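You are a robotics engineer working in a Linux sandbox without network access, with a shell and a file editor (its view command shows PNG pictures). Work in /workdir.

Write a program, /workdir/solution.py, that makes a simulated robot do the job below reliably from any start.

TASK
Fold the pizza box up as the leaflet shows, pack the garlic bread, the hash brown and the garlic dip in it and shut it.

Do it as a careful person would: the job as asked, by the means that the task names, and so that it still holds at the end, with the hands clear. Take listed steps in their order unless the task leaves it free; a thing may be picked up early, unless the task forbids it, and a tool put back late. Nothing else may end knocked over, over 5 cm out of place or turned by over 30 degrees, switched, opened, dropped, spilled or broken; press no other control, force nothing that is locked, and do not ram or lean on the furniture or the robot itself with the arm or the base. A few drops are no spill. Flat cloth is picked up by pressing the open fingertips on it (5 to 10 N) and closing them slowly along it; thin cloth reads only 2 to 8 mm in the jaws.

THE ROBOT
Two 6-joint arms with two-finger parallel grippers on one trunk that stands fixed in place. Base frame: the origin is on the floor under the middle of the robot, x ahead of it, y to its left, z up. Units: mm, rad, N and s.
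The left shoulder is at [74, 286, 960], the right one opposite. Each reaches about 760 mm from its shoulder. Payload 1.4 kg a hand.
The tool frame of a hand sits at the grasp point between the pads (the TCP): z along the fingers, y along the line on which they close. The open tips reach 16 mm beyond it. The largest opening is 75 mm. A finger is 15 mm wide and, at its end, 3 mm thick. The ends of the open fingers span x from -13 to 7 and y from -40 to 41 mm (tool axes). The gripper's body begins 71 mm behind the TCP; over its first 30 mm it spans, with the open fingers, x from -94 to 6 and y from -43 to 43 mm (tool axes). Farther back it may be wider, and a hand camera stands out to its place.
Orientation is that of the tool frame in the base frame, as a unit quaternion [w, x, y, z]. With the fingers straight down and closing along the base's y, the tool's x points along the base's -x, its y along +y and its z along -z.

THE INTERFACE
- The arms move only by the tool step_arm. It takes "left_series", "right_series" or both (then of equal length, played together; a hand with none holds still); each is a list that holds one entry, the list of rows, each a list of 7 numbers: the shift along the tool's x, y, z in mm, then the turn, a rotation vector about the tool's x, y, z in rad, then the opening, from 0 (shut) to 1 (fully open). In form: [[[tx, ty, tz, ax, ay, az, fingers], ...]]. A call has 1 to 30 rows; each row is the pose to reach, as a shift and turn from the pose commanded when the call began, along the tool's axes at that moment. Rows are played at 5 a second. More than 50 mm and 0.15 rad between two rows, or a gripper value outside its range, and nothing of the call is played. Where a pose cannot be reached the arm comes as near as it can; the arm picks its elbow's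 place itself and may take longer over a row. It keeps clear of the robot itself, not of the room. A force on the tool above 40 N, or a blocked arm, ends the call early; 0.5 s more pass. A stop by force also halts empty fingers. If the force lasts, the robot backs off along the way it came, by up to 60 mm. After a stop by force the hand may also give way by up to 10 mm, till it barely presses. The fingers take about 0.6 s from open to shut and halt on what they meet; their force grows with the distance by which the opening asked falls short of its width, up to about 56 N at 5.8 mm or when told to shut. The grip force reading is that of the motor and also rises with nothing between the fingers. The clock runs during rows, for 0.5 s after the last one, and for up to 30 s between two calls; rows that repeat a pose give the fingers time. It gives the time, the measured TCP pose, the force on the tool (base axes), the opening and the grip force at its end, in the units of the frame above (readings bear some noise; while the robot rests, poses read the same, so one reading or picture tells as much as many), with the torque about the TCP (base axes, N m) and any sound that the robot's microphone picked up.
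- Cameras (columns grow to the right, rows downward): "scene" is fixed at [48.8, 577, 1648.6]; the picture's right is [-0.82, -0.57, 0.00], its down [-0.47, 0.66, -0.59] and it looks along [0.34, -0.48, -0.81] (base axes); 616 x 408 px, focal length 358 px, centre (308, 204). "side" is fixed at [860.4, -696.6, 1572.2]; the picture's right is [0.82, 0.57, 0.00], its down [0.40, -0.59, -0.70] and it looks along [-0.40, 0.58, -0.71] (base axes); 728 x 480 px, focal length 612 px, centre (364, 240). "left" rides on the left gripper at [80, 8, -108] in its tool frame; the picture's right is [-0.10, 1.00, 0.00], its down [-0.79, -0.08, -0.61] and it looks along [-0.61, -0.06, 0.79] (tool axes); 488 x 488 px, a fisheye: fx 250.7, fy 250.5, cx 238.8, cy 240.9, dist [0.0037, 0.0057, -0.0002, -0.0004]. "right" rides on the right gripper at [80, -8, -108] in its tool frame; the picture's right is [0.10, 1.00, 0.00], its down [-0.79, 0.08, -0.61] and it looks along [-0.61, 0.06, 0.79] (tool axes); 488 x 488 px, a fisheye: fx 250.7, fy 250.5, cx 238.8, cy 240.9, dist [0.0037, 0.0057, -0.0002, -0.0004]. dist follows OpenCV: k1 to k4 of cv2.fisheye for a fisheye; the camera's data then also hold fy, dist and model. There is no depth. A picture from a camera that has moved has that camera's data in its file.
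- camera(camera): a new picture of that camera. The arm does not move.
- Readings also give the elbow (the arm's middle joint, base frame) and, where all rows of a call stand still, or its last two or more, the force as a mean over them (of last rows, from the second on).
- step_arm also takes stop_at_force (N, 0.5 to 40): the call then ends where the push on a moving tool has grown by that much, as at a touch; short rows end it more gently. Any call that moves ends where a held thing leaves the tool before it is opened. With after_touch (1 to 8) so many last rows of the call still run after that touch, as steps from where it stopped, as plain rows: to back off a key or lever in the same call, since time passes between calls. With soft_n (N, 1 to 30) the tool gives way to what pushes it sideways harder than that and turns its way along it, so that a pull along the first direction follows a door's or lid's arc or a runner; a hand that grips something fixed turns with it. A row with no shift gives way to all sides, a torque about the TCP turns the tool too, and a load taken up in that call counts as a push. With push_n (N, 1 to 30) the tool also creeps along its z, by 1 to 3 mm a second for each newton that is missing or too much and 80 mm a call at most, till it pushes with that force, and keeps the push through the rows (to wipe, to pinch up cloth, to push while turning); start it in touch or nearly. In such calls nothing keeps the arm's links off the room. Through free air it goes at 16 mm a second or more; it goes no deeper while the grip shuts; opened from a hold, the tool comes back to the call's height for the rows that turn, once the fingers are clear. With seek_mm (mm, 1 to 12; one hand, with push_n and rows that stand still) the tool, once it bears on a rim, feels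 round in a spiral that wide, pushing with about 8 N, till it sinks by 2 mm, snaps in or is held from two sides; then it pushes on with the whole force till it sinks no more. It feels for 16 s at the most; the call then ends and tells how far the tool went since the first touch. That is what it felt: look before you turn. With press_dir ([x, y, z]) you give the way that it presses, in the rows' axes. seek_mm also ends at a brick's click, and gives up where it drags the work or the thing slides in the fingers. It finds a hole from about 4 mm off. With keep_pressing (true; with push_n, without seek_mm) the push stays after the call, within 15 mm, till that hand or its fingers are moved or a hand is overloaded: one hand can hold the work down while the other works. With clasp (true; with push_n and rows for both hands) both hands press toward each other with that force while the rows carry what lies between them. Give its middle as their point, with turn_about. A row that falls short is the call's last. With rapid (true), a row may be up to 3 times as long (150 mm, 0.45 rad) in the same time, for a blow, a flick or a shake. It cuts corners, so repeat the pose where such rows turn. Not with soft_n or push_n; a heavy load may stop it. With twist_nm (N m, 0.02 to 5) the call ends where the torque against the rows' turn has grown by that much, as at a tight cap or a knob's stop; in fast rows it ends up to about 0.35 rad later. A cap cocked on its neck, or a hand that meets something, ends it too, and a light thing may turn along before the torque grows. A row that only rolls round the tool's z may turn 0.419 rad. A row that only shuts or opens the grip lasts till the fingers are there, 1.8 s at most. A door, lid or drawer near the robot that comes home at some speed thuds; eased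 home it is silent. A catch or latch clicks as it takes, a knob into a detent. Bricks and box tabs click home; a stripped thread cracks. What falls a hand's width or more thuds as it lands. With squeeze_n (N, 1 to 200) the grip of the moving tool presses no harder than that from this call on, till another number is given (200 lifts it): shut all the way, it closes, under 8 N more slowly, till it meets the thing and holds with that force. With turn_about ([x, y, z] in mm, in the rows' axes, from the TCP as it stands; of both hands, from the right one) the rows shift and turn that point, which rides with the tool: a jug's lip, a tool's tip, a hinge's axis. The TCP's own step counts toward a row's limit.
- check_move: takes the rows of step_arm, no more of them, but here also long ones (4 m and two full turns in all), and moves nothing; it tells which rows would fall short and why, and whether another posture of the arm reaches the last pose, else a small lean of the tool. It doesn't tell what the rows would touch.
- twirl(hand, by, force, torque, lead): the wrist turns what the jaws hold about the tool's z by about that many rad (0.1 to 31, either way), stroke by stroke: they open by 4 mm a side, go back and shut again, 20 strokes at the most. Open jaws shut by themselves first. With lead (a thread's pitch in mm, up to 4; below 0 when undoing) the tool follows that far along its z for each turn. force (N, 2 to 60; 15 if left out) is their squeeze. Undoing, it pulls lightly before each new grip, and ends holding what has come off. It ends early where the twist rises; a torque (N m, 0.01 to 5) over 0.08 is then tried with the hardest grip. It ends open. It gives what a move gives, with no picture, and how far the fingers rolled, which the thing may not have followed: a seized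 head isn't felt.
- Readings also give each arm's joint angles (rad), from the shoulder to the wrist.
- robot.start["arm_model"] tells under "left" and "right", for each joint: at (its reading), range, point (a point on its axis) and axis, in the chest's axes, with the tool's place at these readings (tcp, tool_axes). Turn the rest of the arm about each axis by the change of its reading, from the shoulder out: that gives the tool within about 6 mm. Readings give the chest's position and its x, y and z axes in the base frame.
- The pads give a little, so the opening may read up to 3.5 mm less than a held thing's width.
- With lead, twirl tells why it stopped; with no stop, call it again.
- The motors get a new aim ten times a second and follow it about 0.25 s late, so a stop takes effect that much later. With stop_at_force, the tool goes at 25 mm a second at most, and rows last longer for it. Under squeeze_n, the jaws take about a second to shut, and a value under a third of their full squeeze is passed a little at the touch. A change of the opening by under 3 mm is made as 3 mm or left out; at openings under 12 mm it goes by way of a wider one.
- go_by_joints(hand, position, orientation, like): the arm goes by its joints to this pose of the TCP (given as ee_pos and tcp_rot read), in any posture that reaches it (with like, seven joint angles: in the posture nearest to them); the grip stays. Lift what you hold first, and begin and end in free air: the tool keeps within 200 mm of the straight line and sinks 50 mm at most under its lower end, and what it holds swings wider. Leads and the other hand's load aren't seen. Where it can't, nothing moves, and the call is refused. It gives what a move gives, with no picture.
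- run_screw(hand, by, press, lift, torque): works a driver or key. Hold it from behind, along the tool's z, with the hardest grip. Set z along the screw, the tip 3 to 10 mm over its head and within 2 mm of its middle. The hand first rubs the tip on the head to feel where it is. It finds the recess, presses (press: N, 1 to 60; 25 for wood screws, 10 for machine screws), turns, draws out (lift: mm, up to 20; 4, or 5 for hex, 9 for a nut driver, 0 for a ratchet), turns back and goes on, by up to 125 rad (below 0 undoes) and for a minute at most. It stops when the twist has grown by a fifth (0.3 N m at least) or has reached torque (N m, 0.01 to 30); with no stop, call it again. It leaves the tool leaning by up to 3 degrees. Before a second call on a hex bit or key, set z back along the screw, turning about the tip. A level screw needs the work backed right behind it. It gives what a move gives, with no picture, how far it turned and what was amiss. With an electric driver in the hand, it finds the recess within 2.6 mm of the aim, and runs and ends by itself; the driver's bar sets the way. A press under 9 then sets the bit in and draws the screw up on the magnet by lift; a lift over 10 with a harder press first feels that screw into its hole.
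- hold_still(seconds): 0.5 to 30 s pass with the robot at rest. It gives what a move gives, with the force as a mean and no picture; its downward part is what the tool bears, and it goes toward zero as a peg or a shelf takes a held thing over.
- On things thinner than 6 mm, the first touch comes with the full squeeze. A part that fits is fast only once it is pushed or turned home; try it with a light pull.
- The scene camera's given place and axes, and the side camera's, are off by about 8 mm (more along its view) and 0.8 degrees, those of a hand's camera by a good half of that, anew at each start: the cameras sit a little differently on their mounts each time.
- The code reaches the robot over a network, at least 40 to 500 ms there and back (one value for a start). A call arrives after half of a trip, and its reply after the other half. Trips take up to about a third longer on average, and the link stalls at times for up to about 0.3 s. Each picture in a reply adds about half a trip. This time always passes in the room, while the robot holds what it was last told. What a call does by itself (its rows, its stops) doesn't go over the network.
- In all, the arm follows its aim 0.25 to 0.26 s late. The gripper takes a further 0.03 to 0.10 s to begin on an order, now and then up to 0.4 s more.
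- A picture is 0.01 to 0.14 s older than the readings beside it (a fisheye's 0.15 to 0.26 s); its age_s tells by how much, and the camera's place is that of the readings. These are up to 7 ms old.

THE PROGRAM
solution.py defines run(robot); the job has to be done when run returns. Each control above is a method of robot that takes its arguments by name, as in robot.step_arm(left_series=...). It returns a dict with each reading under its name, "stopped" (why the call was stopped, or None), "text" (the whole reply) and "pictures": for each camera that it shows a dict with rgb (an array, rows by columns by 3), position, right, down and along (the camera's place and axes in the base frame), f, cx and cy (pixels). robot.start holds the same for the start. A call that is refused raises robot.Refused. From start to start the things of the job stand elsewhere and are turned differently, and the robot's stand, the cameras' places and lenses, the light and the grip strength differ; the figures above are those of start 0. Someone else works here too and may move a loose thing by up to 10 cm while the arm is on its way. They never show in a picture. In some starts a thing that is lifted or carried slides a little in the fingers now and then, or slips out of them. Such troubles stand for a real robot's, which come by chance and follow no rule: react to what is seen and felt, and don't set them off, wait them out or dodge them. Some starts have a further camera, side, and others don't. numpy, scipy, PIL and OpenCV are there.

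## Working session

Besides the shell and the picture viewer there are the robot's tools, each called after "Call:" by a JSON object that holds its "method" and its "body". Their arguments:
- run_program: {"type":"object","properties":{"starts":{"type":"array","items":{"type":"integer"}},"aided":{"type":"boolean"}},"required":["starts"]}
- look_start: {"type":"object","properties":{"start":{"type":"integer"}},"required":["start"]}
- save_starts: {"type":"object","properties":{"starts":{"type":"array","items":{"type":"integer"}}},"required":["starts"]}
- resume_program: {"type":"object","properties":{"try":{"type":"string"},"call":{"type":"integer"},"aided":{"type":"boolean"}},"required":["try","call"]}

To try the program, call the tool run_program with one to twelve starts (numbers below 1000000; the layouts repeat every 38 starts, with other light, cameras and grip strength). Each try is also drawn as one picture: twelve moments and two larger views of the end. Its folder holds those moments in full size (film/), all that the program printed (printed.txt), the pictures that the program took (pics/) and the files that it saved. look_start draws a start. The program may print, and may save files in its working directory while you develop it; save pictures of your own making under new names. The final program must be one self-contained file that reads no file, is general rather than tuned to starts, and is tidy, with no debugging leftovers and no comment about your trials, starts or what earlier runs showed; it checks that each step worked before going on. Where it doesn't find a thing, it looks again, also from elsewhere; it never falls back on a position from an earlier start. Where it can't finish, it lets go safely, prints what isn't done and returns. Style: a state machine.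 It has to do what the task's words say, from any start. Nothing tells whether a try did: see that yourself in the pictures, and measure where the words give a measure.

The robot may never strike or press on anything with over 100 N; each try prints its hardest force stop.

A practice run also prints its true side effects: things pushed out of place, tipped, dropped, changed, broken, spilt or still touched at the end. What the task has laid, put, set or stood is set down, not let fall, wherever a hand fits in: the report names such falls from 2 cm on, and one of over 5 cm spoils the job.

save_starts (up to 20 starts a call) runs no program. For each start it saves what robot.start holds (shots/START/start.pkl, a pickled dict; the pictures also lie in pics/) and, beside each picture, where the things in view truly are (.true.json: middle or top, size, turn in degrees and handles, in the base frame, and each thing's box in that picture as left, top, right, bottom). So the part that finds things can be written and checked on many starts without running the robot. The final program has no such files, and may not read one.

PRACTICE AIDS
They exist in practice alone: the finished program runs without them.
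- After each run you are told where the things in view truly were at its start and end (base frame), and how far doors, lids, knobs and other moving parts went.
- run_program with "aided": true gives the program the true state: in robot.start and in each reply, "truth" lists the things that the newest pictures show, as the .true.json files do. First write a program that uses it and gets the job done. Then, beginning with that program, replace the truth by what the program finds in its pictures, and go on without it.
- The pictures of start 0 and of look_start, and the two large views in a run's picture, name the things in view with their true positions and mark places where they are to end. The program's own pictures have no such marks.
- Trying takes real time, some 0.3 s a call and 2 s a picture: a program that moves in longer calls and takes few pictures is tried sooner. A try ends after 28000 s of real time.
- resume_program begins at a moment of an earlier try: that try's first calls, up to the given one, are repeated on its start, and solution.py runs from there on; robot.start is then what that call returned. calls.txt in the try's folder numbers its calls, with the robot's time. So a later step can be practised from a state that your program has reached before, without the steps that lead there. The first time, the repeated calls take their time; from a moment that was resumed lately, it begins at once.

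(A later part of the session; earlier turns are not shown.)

```bash
cd /workdir && ls && ls src dev && wc -l src/* dev/*
```

```text
dev
pics
runs
shots
solution.py
src
start0
view
dev:
armdata.pkl
base.py
camutil.py
e1.py
e10.py
e11.py
e12.py
e2.py
e3.py
e4.py
e5.py
e6.py
e7.py
e8.py
e9.py
fing.py
fitarm.py
fitarm2.py
fitarm3.py
fitarm4.py
last
lib.py
mk
mont.py
rig.py
stiff.py
survey.py
survey2.py
t1.py
up.py

src:
a_geometry.py
b_box.py
c_vision.py
d_arm.py
e_belief.py
f_robot.py
    85 src/a_geometry.py
   130 src/b_box.py
   234 src/c_vision.py
   153 src/d_arm.py
    98 src/e_belief.py
    95 src/f_robot.py
   216 dev/armdata.pkl
   108 dev/base.py
    26 dev/camutil.py
    15 dev/e1.py
    25 dev/e10.py
    38 dev/e11.py
    19 dev/e12.py
    28 dev/e2.py
    11 dev/e3.py
    29 dev/e4.py
    26 dev/e5.py
     7 dev/e6.py
    17 dev/e7.py
    25 dev/e8.py
    19 dev/e9.py
    70 dev/fing.py
    16 dev/fitarm.py
    28 dev/fitarm2.py
    29 dev/fitarm3.py
    35 dev/fitarm4.py
     2 dev/last
    24 dev/lib.py
     9 dev/mk
    16 dev/mont.py
    62 dev/rig.py
    11 dev/stiff.py
    17 dev/survey.py
    14 dev/survey2.py
    17 dev/t1.py
     6 dev/up.py
  1760 total
```

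```bash
cd /workdir && cat src/a_geometry.py src/b_box.py src/d_arm.py
```

```text
import math

import cv2
import numpy as np
from scipy.linalg import block_diag
from scipy.ndimage import gaussian_filter, map_coordinates, maximum_filter1d
from scipy.optimize import least_squares
from scipy.spatial.transform import Rotation

X, Y, Z = np.eye(3)
HANDS = ('left', 'right')


# --------------------------------------------------------------------------
# Geometry (mm; poses are 4 x 4 matrices)
# --------------------------------------------------------------------------

def unit(v):
    v = np.asarray(v, float)
    return v / np.linalg.norm(v, axis=-1, keepdims=True)


def sind(degrees):
    return math.sin(math.radians(degrees))


def cosd(degrees):
    return math.cos(math.radians(degrees))


def rotation(vector):
    return cv2.Rodrigues(np.asarray(vector, float))[0]


def rotation_vector(matrix):
    return Rotation.from_matrix(matrix).as_rotvec()


def turn(axis, degrees):
    return rotation(unit(axis) * math.radians(degrees))


def pose(position=(0, 0, 0), axes=None):
    result = np.eye(4)
    result[:3, 3] = position
    if axes is not None:
        result[:3, :3] = axes
    return result


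def inverse(t):
    return pose(-t[:3, :3].T @ t[:3, 3], t[:3, :3].T)


def apply(t, points):
    return np.asarray(points, float) @ t[:3, :3].T + t[:3, 3]


def about(point, matrix):
    """The pose that turns space by `matrix` round `point`."""
    point = np.asarray(point, float)
    return pose(point - matrix @ point, matrix)


def tool_axes(along, camera_side):
    """Tool axes with the fingers pointing `along` and x (the camera) toward `camera_side`."""
    z = unit(along)
    x = unit(np.asarray(camera_side, float) - z * (z @ camera_side))
    return np.column_stack([x, np.cross(z, x), z])


def blend(a, b, share):
    """The pose that lies `share` of the way from a to b."""
    swing = rotation(rotation_vector(a[:3, :3].T @ b[:3, :3]) * share)
    return pose(a[:3, 3] + share * (b[:3, 3] - a[:3, 3]), a[:3, :3] @ swing)


def gap(a, b):
    """Distance (mm) and angle (rad) between two poses."""
    return (np.linalg.norm(a[:3, 3] - b[:3, 3]),
            np.linalg.norm(rotation_vector(a[:3, :3].T @ b[:3, :3])))


def heading(t):
    return math.degrees(math.atan2(t[1, 0], t[0, 0]))


# --------------------------------------------------------------------------
# The box.  Its frame has the origin under the middle of the floor, u across
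# the blank, v toward the lid and z up.  "-" and "+" name the sign of u.
# --------------------------------------------------------------------------

CARD = 3.0
SIDE_U, SIDE_EDGE_U, EAR_V = 101.5, 149.7, 103.2
FRONT_V, TOP_V, INNER_V, INNER_EDGE_V = -106.5, -154.5, -161.2, -207.0
BACK_V, LID_V, FLAP_V, FLAP_EDGE_V = 106.9, 154.7, 358.2, 398.5
WING_U, WING_EDGE_U = 97.2, 137.5
WALL = SIDE_EDGE_U - SIDE_U
SIGNS = {'-': -1, '+': 1}


class Panel:
    """One stiff piece of the blank: its parent, the crease to it, and its cut edges."""

    def __init__(self, parent, crease, cuts):
        self.parent = parent
        self.cuts = [np.array(cut, float) for cut in cuts]
        corners = np.vstack(self.cuts + ([crease] if crease else [])).astype(np.float32)
        self.hull = cv2.convexHull(corners)[:, 0].astype(float)
        self.middle = self.hull.mean(0)
        along = np.roll(self.hull, -1, 0) - self.hull
        self.normals = unit(np.column_stack([along[:, 1], -along[:, 0]]))
        self.offsets = (self.normals * self.hull).sum(1)
        self.crease = None
        if crease:
            self.crease = np.array([[*end, CARD / 2] for end in crease])
            self.axis = unit(self.crease[1] - self.crease[0])
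            if np.cross(self.axis, np.r_[self.middle, 0] - self.crease[0])[2] < 0:
                self.axis = -self.axis


def mirrored(points, sign):
    return [(sign * u, v) for u, v in points]


def both(points):
    return [mirrored(points, -1), mirrored(points, 1)]


def across(half, v):
    return [(-half, v), (half, v)]


def blank_panels():
    corners = [(SIDE_U, FRONT_V), (SIDE_U, -EAR_V)], [(SIDE_U, EAR_V), (SIDE_U, BACK_V)]
    tab = [(98.5, INNER_V), (96, INNER_EDGE_V), (74, INNER_EDGE_V), (72.5, -210.2),
           (40.5, -210.2), (39, INNER_EDGE_V), (0, INNER_EDGE_V)]
    panels = {
        'floor': Panel(None, None, both(corners[0]) + both(corners[1])),
        'front': Panel('floor', across(SIDE_U, FRONT_V), both([(103, FRONT_V), (103, TOP_V)])),
        'top': Panel('front', across(98.5, TOP_V), both([(98.5, TOP_V), (98.5, INNER_V)])),
        'inner': Panel('top', across(98.5, INNER_V), both(tab)),
        'back': Panel('floor', across(SIDE_U, BACK_V), both([(103, BACK_V), (103, LID_V)])),
        'lid': Panel('back', across(WING_U, LID_V),
                     both([(WING_U, LID_V), (WING_U, 161)]) + both([(WING_U, 352), (WING_U, FLAP_V)])),
        'flap': Panel('lid', across(93, FLAP_V), both([(93, FLAP_V), (81.5, FLAP_EDGE_V), (0, FLAP_EDGE_V)])),
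    }
    wing = [(WING_U, 161), (108, 165), (118, 173), (127, 185), (WING_EDGE_U, 205),
            (WING_EDGE_U, 337), (WING_U, 352)]
    for end, sign in SIGNS.items():
        panels['side' + end] = Panel('floor', mirrored([(SIDE_U, -EAR_V), (SIDE_U, EAR_V)], sign),
                                     [mirrored([(SIDE_EDGE_U, -EAR_V), (SIDE_EDGE_U, EAR_V)], sign)])
        for name, way, tip in (('front ear', -1, 162.7), ('back ear', 1, 158.3)):
            ear = [(105, way * EAR_V), (105, way * tip), (138.5, way * tip),
                   (148, way * (tip - 17)), (148, way * EAR_V)]
            panels[name + end] = Panel('side' + end, mirrored([ear[0], ear[-1]], sign), [mirrored(ear, sign)])
        panels['wing' + end] = Panel('lid', mirrored([wing[0], wing[-1]], sign), [mirrored(wing, sign)])
    return panels


PANELS = blank_panels()
SLOTS = both([(38, -97.8), (75, -97.8), (75, -102.2), (38, -102.2), (38, -97.8)])


def panel_poses(folds):
    """For each panel, the pose that takes its flat place to its folded place."""
    poses = {}
    for name, panel in PANELS.items():
        if panel.parent is None:
            poses[name] = np.eye(4)
        else:
            poses[name] = poses[panel.parent] @ about(panel.crease[0], turn(panel.axis, folds.get(name, 0)))
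    return poses


def first_hits(poses, eye, targets):
    """Where the lines from the eye to the targets meet each panel (0 eye, 1 target, inf never)."""
    hits = np.full((len(PANELS), len(targets)), np.inf)
    for row, (name, panel) in enumerate(PANELS.items()):
        back = inverse(poses[name])
        start = apply(back, eye)
        way = apply(back, targets) - start
        with np.errstate(divide='ignore', invalid='ignore'):
            for face in (0, CARD):
                share = (face - start[2]) / way[:, 2]
                spot = start[:2] + share[:, None] * way[:, :2]
                inside = (share > 0) & (spot @ panel.normals.T <= panel.offsets).all(1)
                hits[row] = np.where(inside, np.minimum(share, hits[row]), hits[row])
    return hits


def line_marks(spacing=7.0):
    """Points along all cut edges and creases: panel, is-crease, place, direction, outward normal."""
    marks = []

    def add(name, a, b, is_crease, inside, outward=1):
        length = np.linalg.norm(b - a)
        along = (b - a) / length
        normal = np.array([along[1], -along[0]])
        normal *= outward * np.sign(normal @ (a - inside))
        count = int((length - 3) / spacing + 0.4)
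        for k in range(count):
            place = a + along * (1.5 + (length - 3) * (k + 0.5) / count)
            marks.append((list(PANELS).index(name), is_crease, [*place, CARD / 2], [*along, 0], [*normal, 0]))

    for name, panel in PANELS.items():
        for cut in panel.cuts:
            for a, b in zip(cut, cut[1:]):
                add(name, a, b, False, panel.middle)
        if panel.crease is not None:
            add(name, panel.crease[0, :2], panel.crease[1, :2], True, panel.middle)
    return [np.array(column) for column in zip(*marks)]


MARK_PANEL, MARK_CREASE, MARK_PLACE, MARK_ALONG, MARK_OUT = line_marks()


# --------------------------------------------------------------------------
# The arms
# --------------------------------------------------------------------------

JOINTS = [0, 1, 3, 4, 5, 6]
OPEN = 75.0
TIP = np.array([2.0, 0, 16.0])
MOTOR_STIFFNESS = np.array([230, 330, 450, 12, 12, 11.0])        # N m a rad, seen in the readings
GEAR_GIVE = np.radians([0.04, 0.04, 0.02, 0.53, 0.7, 0.5])        # rad a N m, not seen in them


class Chain:
    """An arm's six joints: a swivel, three pitch joints, and two that cross in the wrist."""

    def __init__(self, model, chest):
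        self.home = np.array(model['at'])[JOINTS]
        self.limits = np.array(model['range'])[JOINTS]
        self.points = np.array(model['point'])[JOINTS] + chest
        self.axes = unit(np.array(model['axis'])[JOINTS])
        self.tool = pose(np.array(model['tcp']) + chest,
                         Rotation.from_matrix(np.array(model['tool_axes']).T).as_matrix())
        wrist = self.points[5] + self.axes[5] * (self.axes[5] @ (self.points[4] - self.points[5]))
        self.wrist = apply(inverse(self.tool), wrist)
        self.shoulder = np.linalg.norm((self.points[1] - self.points[0])[:2]), self.points[1, 2]
        self.links = np.linalg.norm(np.diff([*self.points[1:4], wrist], axis=0), axis=1)
        angles = self.shape(self.tool[None])[0][0]
        self.signs = np.sign([self.shape(self.forward(self.home + 0.05 * e)[None])[0][0][k] - angles[k]
                              for k, e in enumerate(np.eye(6))])
        self.zero = self.home - self.signs * angles

    def unfold(self, angles):
        """The tool's pose, and each joint's point and axis."""
        link, points, axes = np.eye(4), [], []
        for point, axis, change in zip(self.points, self.axes, angles - self.home):
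            points.append(apply(link, point))
            axes.append(link[:3, :3] @ axis)
            link = link @ about(point, rotation(axis * change))
        return link @ self.tool, np.array(points), np.array(axes)

    def forward(self, angles):
        return self.unfold(angles)[0]

    def shape(self, tools):
        """For many tool poses: the joints' plain angles, and shoulder, elbow, neck and wrist."""
        wrist = tools[:, :3, :3] @ self.wrist + tools[:, :3, 3]
        foot = self.points[0] * [1, 1, 0]
        out = unit((wrist - foot) * [1, 1, 0])
        side = np.cross(Z, out)
        along, camera = tools[:, :3, 2], tools[:, :3, 0]
        pitch = np.arctan2((along * out).sum(1), -along[:, 2])
        yaw = np.arcsin((along * side).sum(1).clip(-1, 1))
        ahead = np.cos(pitch)[:, None] * out + np.sin(pitch)[:, None] * Z
        roll = np.arctan2((np.cross(ahead, along) * camera).sum(1), -(ahead * camera).sum(1))
        neck = wrist + self.links[2] * np.cross(ahead, side)
        shoulder = foot + self.shoulder[0] * out + self.shoulder[1] * Z
        reach, rise = ((neck - shoulder) * out).sum(1), neck[:, 2] - shoulder[:, 2]
        upper, fore = self.links[:2]
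        bend = np.arccos(((reach ** 2 + rise ** 2 - upper ** 2 - fore ** 2) / (2 * upper * fore)).clip(-1, 1))
        lift = np.arctan2(rise, reach) + np.arctan2(fore * np.sin(bend), upper + fore * np.cos(bend))
        elbow = shoulder + upper * (np.cos(lift)[:, None] * out + np.sin(lift)[:, None] * Z)
        angles = np.column_stack([np.arctan2(out[:, 1], out[:, 0]), lift, bend, pitch - lift + bend, yaw, roll])
        return angles, np.stack([shoulder, elbow, neck, wrist], 1)

    def solve(self, tools):
        """The joint angles for many tool poses."""
        return self.zero + self.signs * self.shape(np.asarray(tools))[0]

    def slack(self, tools):
        """How far (rad) the joints stay from their limits and the elbow from being straight."""
        angles = self.solve(tools)
        return np.minimum(angles - self.limits[:, 0] - [0, 0, 0.3, 0, 0.3, 0],
                          self.limits[:, 1] - angles - [0, 0, 0, 0, 0.3, 0]).min(1)

    def torques(self, angles, load):
        """On each joint (N m): from the arm's weight, and from a load (force, moment round the TCP)."""
        tool, points, axes = self.unfold(angles)
        middles = [(points[1] + points[2]) / 2, (points[2] + points[3]) / 2, (points[3] + points[4]) / 2,
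                   points[5], apply(tool, [-42, 0, -95])]
        weights = np.triu(np.ones((6, 5)), -1) * [12.8, 9.8, 4.4, 3.9, 6.9]
        levers = (weights[..., None] * (np.array(middles)[None] - points[:, None])).sum(1)
        return ((np.cross(levers, -Z) * axes).sum(1) / 1000,
                ((np.cross(tool[:3, 3] - points, load[:3]) / 1000 + load[3:]) * axes).sum(1))


FINGER_PROFILE = [(16, -8, 2.0), (0, -23, 4.6), (-11, -30, 6.5), (-30, -46, 14.5), (-50, -80, 23), (-66, -92, 25)]


def finger_offset(width):
    return 0.515 * width


def hand_hulls(width):
    """Convex pieces of a hand in its tool frame: two fingers, the rail, the motor, the camera's rod."""
    hulls = []
    for sign in (-1, 1):
        finger = np.array([(x, sign * (finger_offset(width) + y), z) for z, back, thick in FINGER_PROFILE
                           for x in (6.0, back) for y in (0, thick)])
        hulls += [finger[:12], finger[8:]]
    for xs, ys, zs in (((-94, 8), (-46, 46), (-92, -62)), ((-76, -12), (-32, 32), (-165, -92)),
                       ((-12, 98), (-18, 18), (-124, -92))):
        hulls.append(np.array([(x, y, z) for x in xs for y in ys for z in zs], float))
    return hulls


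def finger_outline():
    """Points on the open fingers' outline as their camera sees it: place, direction, outside, weight."""
    marks = []
    edges = [((6, 1.76, 16), (6, 6.5, -11), Y, 8, 1), ((6, 6.5, -11), (6, 22.6, -50), Y, 10, 1),
             ((6, 0, 16), (6, 1.76, 16), Z, 1, 4),
             ((-10.1, 0, 16), (-23.2, 0, 0), -Y, 6, 1), ((-23.2, 0, 0), (-42.2, 0, -30), -Y, 8, 1)]
    for flip in ([1, -1, 1], [1, 1, 1]):
        for a, b, outside, count, weight in edges:
            a, b = (np.array([a, b]) + finger_offset(OPEN) * Y) * flip
            marks += [(a + (b - a) * (k + 1) / (count + 1), unit(b - a), outside * flip, weight)
                      for k in range(count)]
    return [np.array(column) for column in zip(*marks)]


def remounted(mount, change):
    return mount @ pose(change[:3], rotation(np.radians(change[3:])))


def fit_mount(picture, mount):
    """How a hand's camera sits off its given place, from the open fingers: change, covariance, or None."""
    places, along, outside, weights = finger_outline()
    spread = np.array([5, 5, 5, 0.3, 0.3, 0.3])

    def pixels(change, points=places):
        return picture.project(apply(inverse(remounted(mount, change)), points))

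    change = np.zeros(6)
    normals = unit(pixels(change, places + along) - pixels(change))[:, ::-1] * [1, -1]
    normals *= np.sign((normals * (pixels(change, places + outside) - pixels(change))).sum(1))[:, None]
    rise = np.dstack(np.gradient(gaussian_filter(picture.light, 1.0))[::-1])
    tries = np.mgrid[-15:16, -15:16, -18:19:3].reshape(3, -1).T
    spots = np.rint(picture.project(apply(inverse(mount), places) - tries[:, None])).astype(int)
    change[:3] = tries[((rise[spots[..., 1], spots[..., 0]] * normals).sum(2).clip(0, 0.15) @ weights).argmax()]
    grey = gaussian_filter(picture.rgb.mean(2), 0.6)
    for reach in (3, 2, 1.5):
        shifts = np.arange(-reach - 1, reach + 1.01, 0.25)
        values = picture.read(grey, pixels(change)[:, None] + shifts[:, None] * normals[:, None])
        steps = values[:, 8:] - values[:, :-8]
        peaks = np.maximum(steps - 0.6 * steps.max(1, keepdims=True), 0) + 1e-9
        found = pixels(change) + (peaks @ shifts[4:-4] / peaks.sum(1))[:, None] * normals
        trust = np.sqrt(weights) * (steps.max(1) > 8) / 0.4
        fit = least_squares(lambda x: np.r_[((pixels(x) - found) * normals).sum(1) * trust, x / spread],
                            change, loss='soft_l1')
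        change = fit.x
    if np.mean((np.abs(fit.fun[:-6]) < 2) & (trust > 0)) < 0.75:
        return None
    return change, np.linalg.inv(fit.jac.T @ fit.jac)
```

```bash
cd /workdir && cat src/c_vision.py src/e_belief.py
```

```text
# --------------------------------------------------------------------------
# Pictures
# --------------------------------------------------------------------------

class Picture:
    """A picture with its lens; `eye` is the camera's pose (x right, y down, z along)."""

    def __init__(self, data):
        self.rgb = np.asarray(data['rgb'], np.float32)
        axes = np.column_stack([data['right'], data['down'], data['along']])
        self.eye = pose(data['position'], Rotation.from_matrix(axes).as_matrix())
        self.focal = np.array([data['f'], data.get('fy', data['f'])])
        self.centre = np.array([data['cx'], data['cy']])
        self.dist = data['dist'] if data.get('model') == 'fisheye' else None
        smooth = gaussian_filter(self.rgb, (0.6, 0.6, 0))
        red, blue = smooth[..., 0], smooth[..., 2]
        self.warmth = (red - blue) / (red + blue + 25)
        self.light = np.log(smooth.mean(2) + 12)
        self.usable = np.zeros(self.light.shape, np.uint8)
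        self.usable[4:-4, 4:-4] = 1
        if self.dist is not None:
            rows, columns = np.indices(self.usable.shape)
            self.usable[np.hypot(columns - self.centre[0], rows - self.centre[1]) > 1.06 * self.focal[0]] = 0

    def project(self, points):
        """Pixels of points given in the camera's frame."""
        side, depth = points[..., :2], points[..., 2:]
        if self.dist is None:
            return self.centre + self.focal * side / np.maximum(depth, 1e-3)
        radius = np.linalg.norm(side, axis=-1, keepdims=True) + 1e-9
        angle = np.minimum(np.arctan2(radius, depth), 1.7)
        bent = angle * (1 + sum(k * angle ** (2 * i + 2) for i, k in enumerate(self.dist)))
        return self.centre + self.focal * side * bent / radius

    def rays(self, pixels):
        """Unit directions, in the camera's frame, of pixels."""
        side = (np.asarray(pixels, float) - self.centre) / self.focal
        bent = np.linalg.norm(side, axis=-1, keepdims=True) + 1e-9
        if self.dist is None:
            angle = np.arctan(bent)
        else:
            angle = bent
            for _ in range(5):
                angle = bent / (1 + sum(k * angle ** (2 * i + 2) for i, k in enumerate(self.dist)))
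        return np.concatenate([side / bent * np.sin(angle), np.cos(angle)], -1)

    @staticmethod
    def read(layer, pixels, order=1):
        return map_coordinates(layer, [pixels[..., 1], pixels[..., 0]], order=order, mode='nearest')

    def sees(self, pixels):
        return self.read(self.usable, pixels, 0) > 0

    def hide(self, hulls):
        """Marks convex bodies, given in the camera's frame, as covering the picture."""
        cover = np.zeros_like(self.usable)
        for hull in hulls:
            share = np.linspace(0, 1, 5)[:, None, None, None]
            lines = self.project(hull[:, None] * share + hull[None] * (1 - share)).reshape(-1, 2)
            cv2.fillConvexPoly(cover, cv2.convexHull(np.clip(lines, -2000, 2000).astype(np.int32)), 1)
        self.usable[cv2.dilate(cover, np.ones((11, 11), np.uint8)) > 0] = 0


OUTLINE, OVERLAP, SCORE = 0, 1, 2
LINE_WEIGHTS = np.array([1.0, 0.5, 0.4])


def mark_places(poses, chosen, lifts):
    frames = np.array([poses[name] for name in PANELS])[MARK_PANEL[chosen]]
    places = MARK_PLACE[chosen] + lifts[:, None] * Z
    return np.einsum('nij,nj->ni', frames[:, :3, :3], places) + frames[:, :3, 3], frames[:, :3, :3]


class Lines:
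    """The box's lines as a picture should show them, from the camera pose `eye` in the box's frame.

    An OUTLINE has card on its inner side only, an OVERLAP on both, a SCORE is an unfolded crease.
    """

    def __init__(self, picture, eye, folds, panels=None):
        poses = panel_poses(folds)
        every = np.arange(len(MARK_PANEL))
        middle, axes = mark_places(poses, every, np.zeros(len(every)))
        along = np.einsum('nij,nj->ni', axes, MARK_ALONG)
        out = np.einsum('nij,nj->ni', axes, MARK_OUT)
        sight = middle - eye[:3, 3]
        aside = unit(np.cross(along, sight))
        aside *= np.sign((aside * out).sum(1))[:, None]
        facing = -np.sign((axes[:, :, 2] * sight).sum(1))
        fold = np.array([abs(folds.get(name, 0)) for name in PANELS])[MARK_PANEL]
        score = MARK_CREASE & (fold < 20)
        lifts = CARD / 2 * np.where(score, facing, np.sign((axes[:, :, 2] * aside).sum(1)))
        places = middle + lifts[:, None] * axes[:, :, 2]
        distance = np.linalg.norm(sight, axis=1)
        hidden = first_hits(poses, eye[:3, 3], places - 1.0 * out).min(0) < 1 - 9 / distance
        backed = np.isfinite(first_hits(poses, eye[:3, 3], places + 2.0 * aside).min(0))
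        narrow = np.isfinite(first_hits(poses, eye[:3, 3], places + 5.0 * aside).min(0))
        kinds = np.where(score, SCORE, np.where(backed, OVERLAP, OUTLINE))
        into = inverse(eye)
        pixels = picture.project(apply(into, places))
        tangents = picture.project(apply(into, places + along)) - pixels
        normals = unit(tangents)[:, ::-1] * [1, -1]
        outward = picture.project(apply(into, places + aside)) - pixels
        normals *= np.sign((normals * outward).sum(1))[:, None]
        keep = (~hidden & picture.sees(pixels) & (np.linalg.norm(tangents, axis=1) > 0.15)
                & (np.abs((axes[:, :, 2] * unit(sight)).sum(1)) > 0.06) & (score | (backed == narrow)))
        if panels is not None:
            keep &= np.isin(MARK_PANEL, [list(PANELS).index(name) for name in panels])
        self.chosen, self.lifts, self.kinds = every[keep], lifts[keep], kinds[keep]
        self.places, self.pixels, self.normals = places[keep], pixels[keep], normals[keep]

    def evidence(self, picture, reach):
        """How much each line shows (0 to 1) when moved along its normal, and those shifts in pixels."""
        shifts = np.arange(-reach - 3, reach + 3.01, 0.5)
        tangents = self.normals[:, ::-1] * [1, -1]
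        grid = (self.pixels[:, None, None] + shifts[None, :, None, None] * self.normals[:, None, None]
                + np.array([-2., 0, 2])[None, None, :, None] * tangents[:, None, None])
        warmth = picture.read(picture.warmth, grid).mean(2)
        light = picture.read(picture.light, grid).mean(2)
        outline = (warmth[:, 3:-9] - warmth[:, 9:-3]) / 0.10
        overlap = np.abs(light[:, 4:-8] - light[:, 8:-4]) / 0.12
        score = (np.minimum(light[:, :-12], light[:, 12:]) - light[:, 6:-6]) / 0.04
        on_card = np.minimum(warmth[:, :-12], warmth[:, 12:]) > picture.card_warmth - 0.08
        by_card = warmth[:, :-12] > picture.card_warmth - 0.08
        kinds = self.kinds[:, None]
        value = np.where(kinds == OUTLINE, outline * by_card, np.where(kinds == OVERLAP, overlap, score) * on_card)
        value = np.maximum(value, 0) * picture.sees(grid[:, 6:-6, 1])
        return value / (1 + value), shifts[6:-6]

    def match(self, picture, reach):
        """How far along its normal each line is found, and its weight (0 if it is not)."""
        value, shifts = self.evidence(picture, reach)
        best = (value * (1 - 0.35 * (shifts / reach) ** 2)).argmax(1).clip(1, len(shifts) - 2)
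        rows = np.arange(len(best))
        sharp = value / (1 - value)
        before, peak, after = (sharp[rows, best + k] for k in (-1, 0, 1))
        fine = 0.25 * (after - before) / np.maximum(2 * peak - before - after, 1e-6)
        found = (peak > 0.45) & (peak >= np.maximum(before, after))
        return shifts[best] + fine.clip(-0.5, 0.5), found * LINE_WEIGHTS[self.kinds]


def card_warmth(picture, eye, folds):
    """The card's colour in this picture, from where the box should lie."""
    poses = panel_poses(folds)
    spots = np.vstack([apply(poses[name], np.c_[0.8 * panel.hull + 0.2 * panel.middle, np.zeros(len(panel.hull))])
                       for name, panel in PANELS.items()] +
                      [[(u, v, CARD) for u in range(-80, 81, 20) for v in range(-80, 81, 20)]])
    pixels = picture.project(apply(inverse(eye), spots))
    pixels = pixels[picture.sees(pixels)]
    return np.percentile(picture.read(picture.warmth, pixels), 70) if len(pixels) else 0.2


def shifted(eye, change, pivot):
    """The pose moved by three shifts (mm) and three turns (degrees) round the pivot."""
    return pose(change[:3]) @ about(pivot, rotation(np.radians(change[3:6]))) @ eye


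def shift_between(eye, moved, pivot):
    move = moved @ inverse(eye)
    return np.r_[apply(move, pivot) - pivot, np.degrees(rotation_vector(move[:3, :3]))]


class Fit:
    """The camera's pose in the box's frame, and the `loose` folds, fitted to a picture.

    `spread` is the covariance of the guess, as `shifted` round the camera counts it.
    `loose` maps each fold that may change to its own spread in degrees.
    """

    def __init__(self, picture, eye, spread, folds, loose, panels=None):
        self.picture, self.guess, self.given, self.names = picture, eye, folds, list(loose)
        prior = block_diag(spread, np.diag(np.square(list(loose.values()))))[:6 + len(loose), :6 + len(loose)]
        self.change, self.covariance = np.zeros(len(prior)), prior
        self.count, self.share = 0, 0.0
        for reach in (None, 5, 3, 2):
            lines = Lines(picture, *self.state(self.change), panels)
            if len(lines.pixels) < 8:
                break
            now = self.offsets(lines, self.change)
            slopes = np.array([(self.offsets(lines, self.change + 0.01 * e) - now) / 0.01
                               for e in np.eye(len(prior))]).T
            if reach is None:
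                self.change = self.search(lines, slopes, prior)
            else:
                self.refine(lines, slopes, prior, reach)
        self.eye, self.folds = self.state(self.change)
        self.doubts = dict(zip(self.names, np.sqrt(np.diag(self.covariance))[6:]))

    def state(self, change):
        folds = dict(self.given)
        for name, delta in zip(self.names, change[6:]):
            folds[name] = folds.get(name, 0) + delta
        return shifted(self.guess, change, self.guess[:3, 3]), folds

    def offsets(self, lines, change):
        eye, folds = self.state(change)
        places = mark_places(panel_poses(folds), lines.chosen, lines.lifts)[0]
        return ((self.picture.project(apply(inverse(eye), places)) - lines.pixels) * lines.normals).sum(1)

    def search(self, lines, slopes, prior):
        """Tries many changes, ever closer round those that lay most lines on the picture's."""
        root = np.linalg.cholesky(prior)
        slopes = slopes @ root
        reach = min(math.ceil(3 * np.percentile(np.linalg.norm(slopes, axis=1), 80)), 60)
        if reach <= 4:
            return self.change
        value, shifts = lines.evidence(self.picture, reach)
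        value = np.maximum(value - 0.15, 0) * LINE_WEIGHTS[lines.kinds][:, None] ** 2
        value[:, [0, -1]] = 0
        chance = np.random.default_rng(0)
        tries = chance.normal(size=(6000, len(prior))) * 1.2
        for blur in reach / np.array([7, 9, 12, 16, 24, 40]):
            wide = gaussian_filter(maximum_filter1d(value, 1 + 2 * round(blur), axis=1), (0, blur + 1))
            index = np.rint((tries @ slopes.T - shifts[0]) * 2).astype(int).clip(0, len(shifts) - 1)
            total = wide[np.arange(len(wide)), index].sum(1) - 0.15 * (tries ** 2).sum(1)
            best = tries[np.argsort(-total)[:60]]
            mixed = best[chance.integers(60, size=(3, 2500))]
            tries = np.vstack([best, mixed[0] + chance.uniform(0.1, 0.7, (2500, 1)) * (mixed[1] - mixed[2])])
        return root @ best[0]

    def refine(self, lines, slopes, prior, reach):
        found, weight = lines.match(self.picture, reach)
        stiffness, step = np.linalg.inv(prior), np.zeros(len(prior))
        for width in (reach, reach / 2, reach / 3, reach / 4, reach / 4):
            trust = weight / (1 + ((slopes @ step - found) / max(width, 0.6)) ** 2) ** 2
            information = slopes.T @ (slopes * trust[:, None]) + stiffness
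            step = np.linalg.solve(information, slopes.T @ (trust * found) - stiffness @ self.change)
        self.change = self.change + step
        self.covariance = np.linalg.inv(information)
        good = (weight > 0) & (np.abs(slopes @ step - found) < 1.0)
        outline = lines.kinds == OUTLINE
        self.count, self.share = int(good.sum()), float(good[outline].sum() / max(outline.sum(), 1))


# --------------------------------------------------------------------------
# What is known: the box's place and folds, and the errors of arms and cameras
# --------------------------------------------------------------------------

TABLE = 740.0
NO_LOAD = np.zeros(6)


class Belief:
    """A Kalman filter.  The table's top is the reference; all else is measured against the box on it."""

    ARM = [8, 8, 8, 1, 1, 1.5, 1, 1, 2.5, 2.5, 2.5]        # the foot's shift and tilt, the joints' offsets
    MOUNT = [5, 5, 5, 0.3, 0.3, 0.3]
    FIXED = [10, 10, 14, 0.8, 0.8, 0.8]
    SPREADS = {'box': [0, 0, 0], 'left arm': ARM, 'right arm': ARM, 'left': MOUNT, 'right': MOUNT,
               'scene': FIXED, 'side': FIXED}
    NOISE = np.diag(np.square([0.6, 0.6, 0.6, 0.12, 0.12, 0.12]))

    def __init__(self, chains):
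        self.chains = chains
        ends = np.cumsum([len(spread) for spread in self.SPREADS.values()])
        self.parts = {name: slice(end - len(spread), end) for (name, spread), end in zip(self.SPREADS.items(), ends)}
        self.state = np.zeros(ends[-1])
        self.covariance = np.diag(np.concatenate(list(self.SPREADS.values())) ** 2)
        self.folds = dict.fromkeys(list(PANELS)[1:], 0.0)

    def part(self, name, state=None):
        return (self.state if state is None else state)[self.parts[name]]

    def reset(self, name, values, covariance):
        part = self.parts[name]
        self.state[part] = values
        self.covariance[part, :] = self.covariance[:, part] = 0
        self.covariance[part, part] = covariance

    def loosen(self, name, spread):
        part = self.parts[name]
        self.covariance[part, part] += np.diag(np.square(spread, dtype=float))

    def box(self, state=None):
        x, y, yaw = self.part('box', state)
        return pose([x, y, TABLE], turn(Z, yaw))

    def foot(self, hand, state=None):
        errors = self.part(hand + ' arm', state)
        return shifted(np.eye(4), np.r_[errors[:5], 0], self.chains[hand].points[0])

    def joint_errors(self, hand, angles, load, state=None):
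        sag = GEAR_GIVE * sum(self.chains[hand].torques(angles, load))
        return np.radians(self.part(hand + ' arm', state)[5:]) + sag

    def truly(self, hand, angles, load=NO_LOAD, state=None):
        """The pose that takes what is read at these joint angles to where it truly is."""
        chain = self.chains[hand]
        bent = chain.forward(angles + self.joint_errors(hand, angles, load, state))
        return self.foot(hand, state) @ bent @ inverse(chain.forward(angles))

    def order(self, hand, tool, push=NO_LOAD):
        """The pose to command, so that the tool is truly at `tool` while it exerts the load `push`."""
        chain = self.chains[hand]
        angles = chain.solve([inverse(self.foot(hand)) @ tool])[0]
        give = chain.torques(angles, push)[1] / MOTOR_STIFFNESS
        return chain.forward(angles - self.joint_errors(hand, angles, -push) + give)

    def eye(self, camera, picture, angles=None, state=None):
        """Where the camera was, in the box's frame."""
        eye = remounted(picture.eye, self.part(camera, state))
        if camera in HANDS:
            eye = self.truly(camera, angles, state=state) @ eye
        return inverse(self.box(state)) @ eye

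    def slopes(self, measure, names):
        slopes = np.zeros((len(measure(self.state)), len(self.state)))
        for name in names:
            for k in range(self.parts[name].start, self.parts[name].stop):
                slopes[:, k] = (measure(self.state + 0.01 * np.eye(len(self.state))[k]) - measure(self.state)) / 0.01
        return slopes

    def fit(self, camera, picture, angles, loose, panels=None):
        """Fits the box to a picture; `accept` then takes the result over."""
        eye = self.eye(camera, picture, angles)
        slopes = self.slopes(lambda state: shift_between(eye, self.eye(camera, picture, angles, state), eye[:3, 3]),
                             ['box', camera] + [camera + ' arm'] * (camera in HANDS))
        spread = slopes @ self.covariance @ slopes.T + self.NOISE
        picture.card_warmth = card_warmth(picture, eye, self.folds)
        fit = Fit(picture, eye, spread, self.folds, loose, panels)
        fit.gain = self.covariance @ slopes.T @ np.linalg.inv(spread)
        fit.learnt = spread - fit.covariance[:6, :6]
        fit.surprise = math.sqrt(fit.change[:6] @ np.linalg.solve(spread, fit.change[:6]))
        return fit

    def accept(self, fit):
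        self.state += fit.gain @ fit.change[:6]
        self.covariance -= fit.gain @ fit.learnt @ fit.gain.T
        self.covariance = (self.covariance + self.covariance.T) / 2
        self.folds = fit.folds
```

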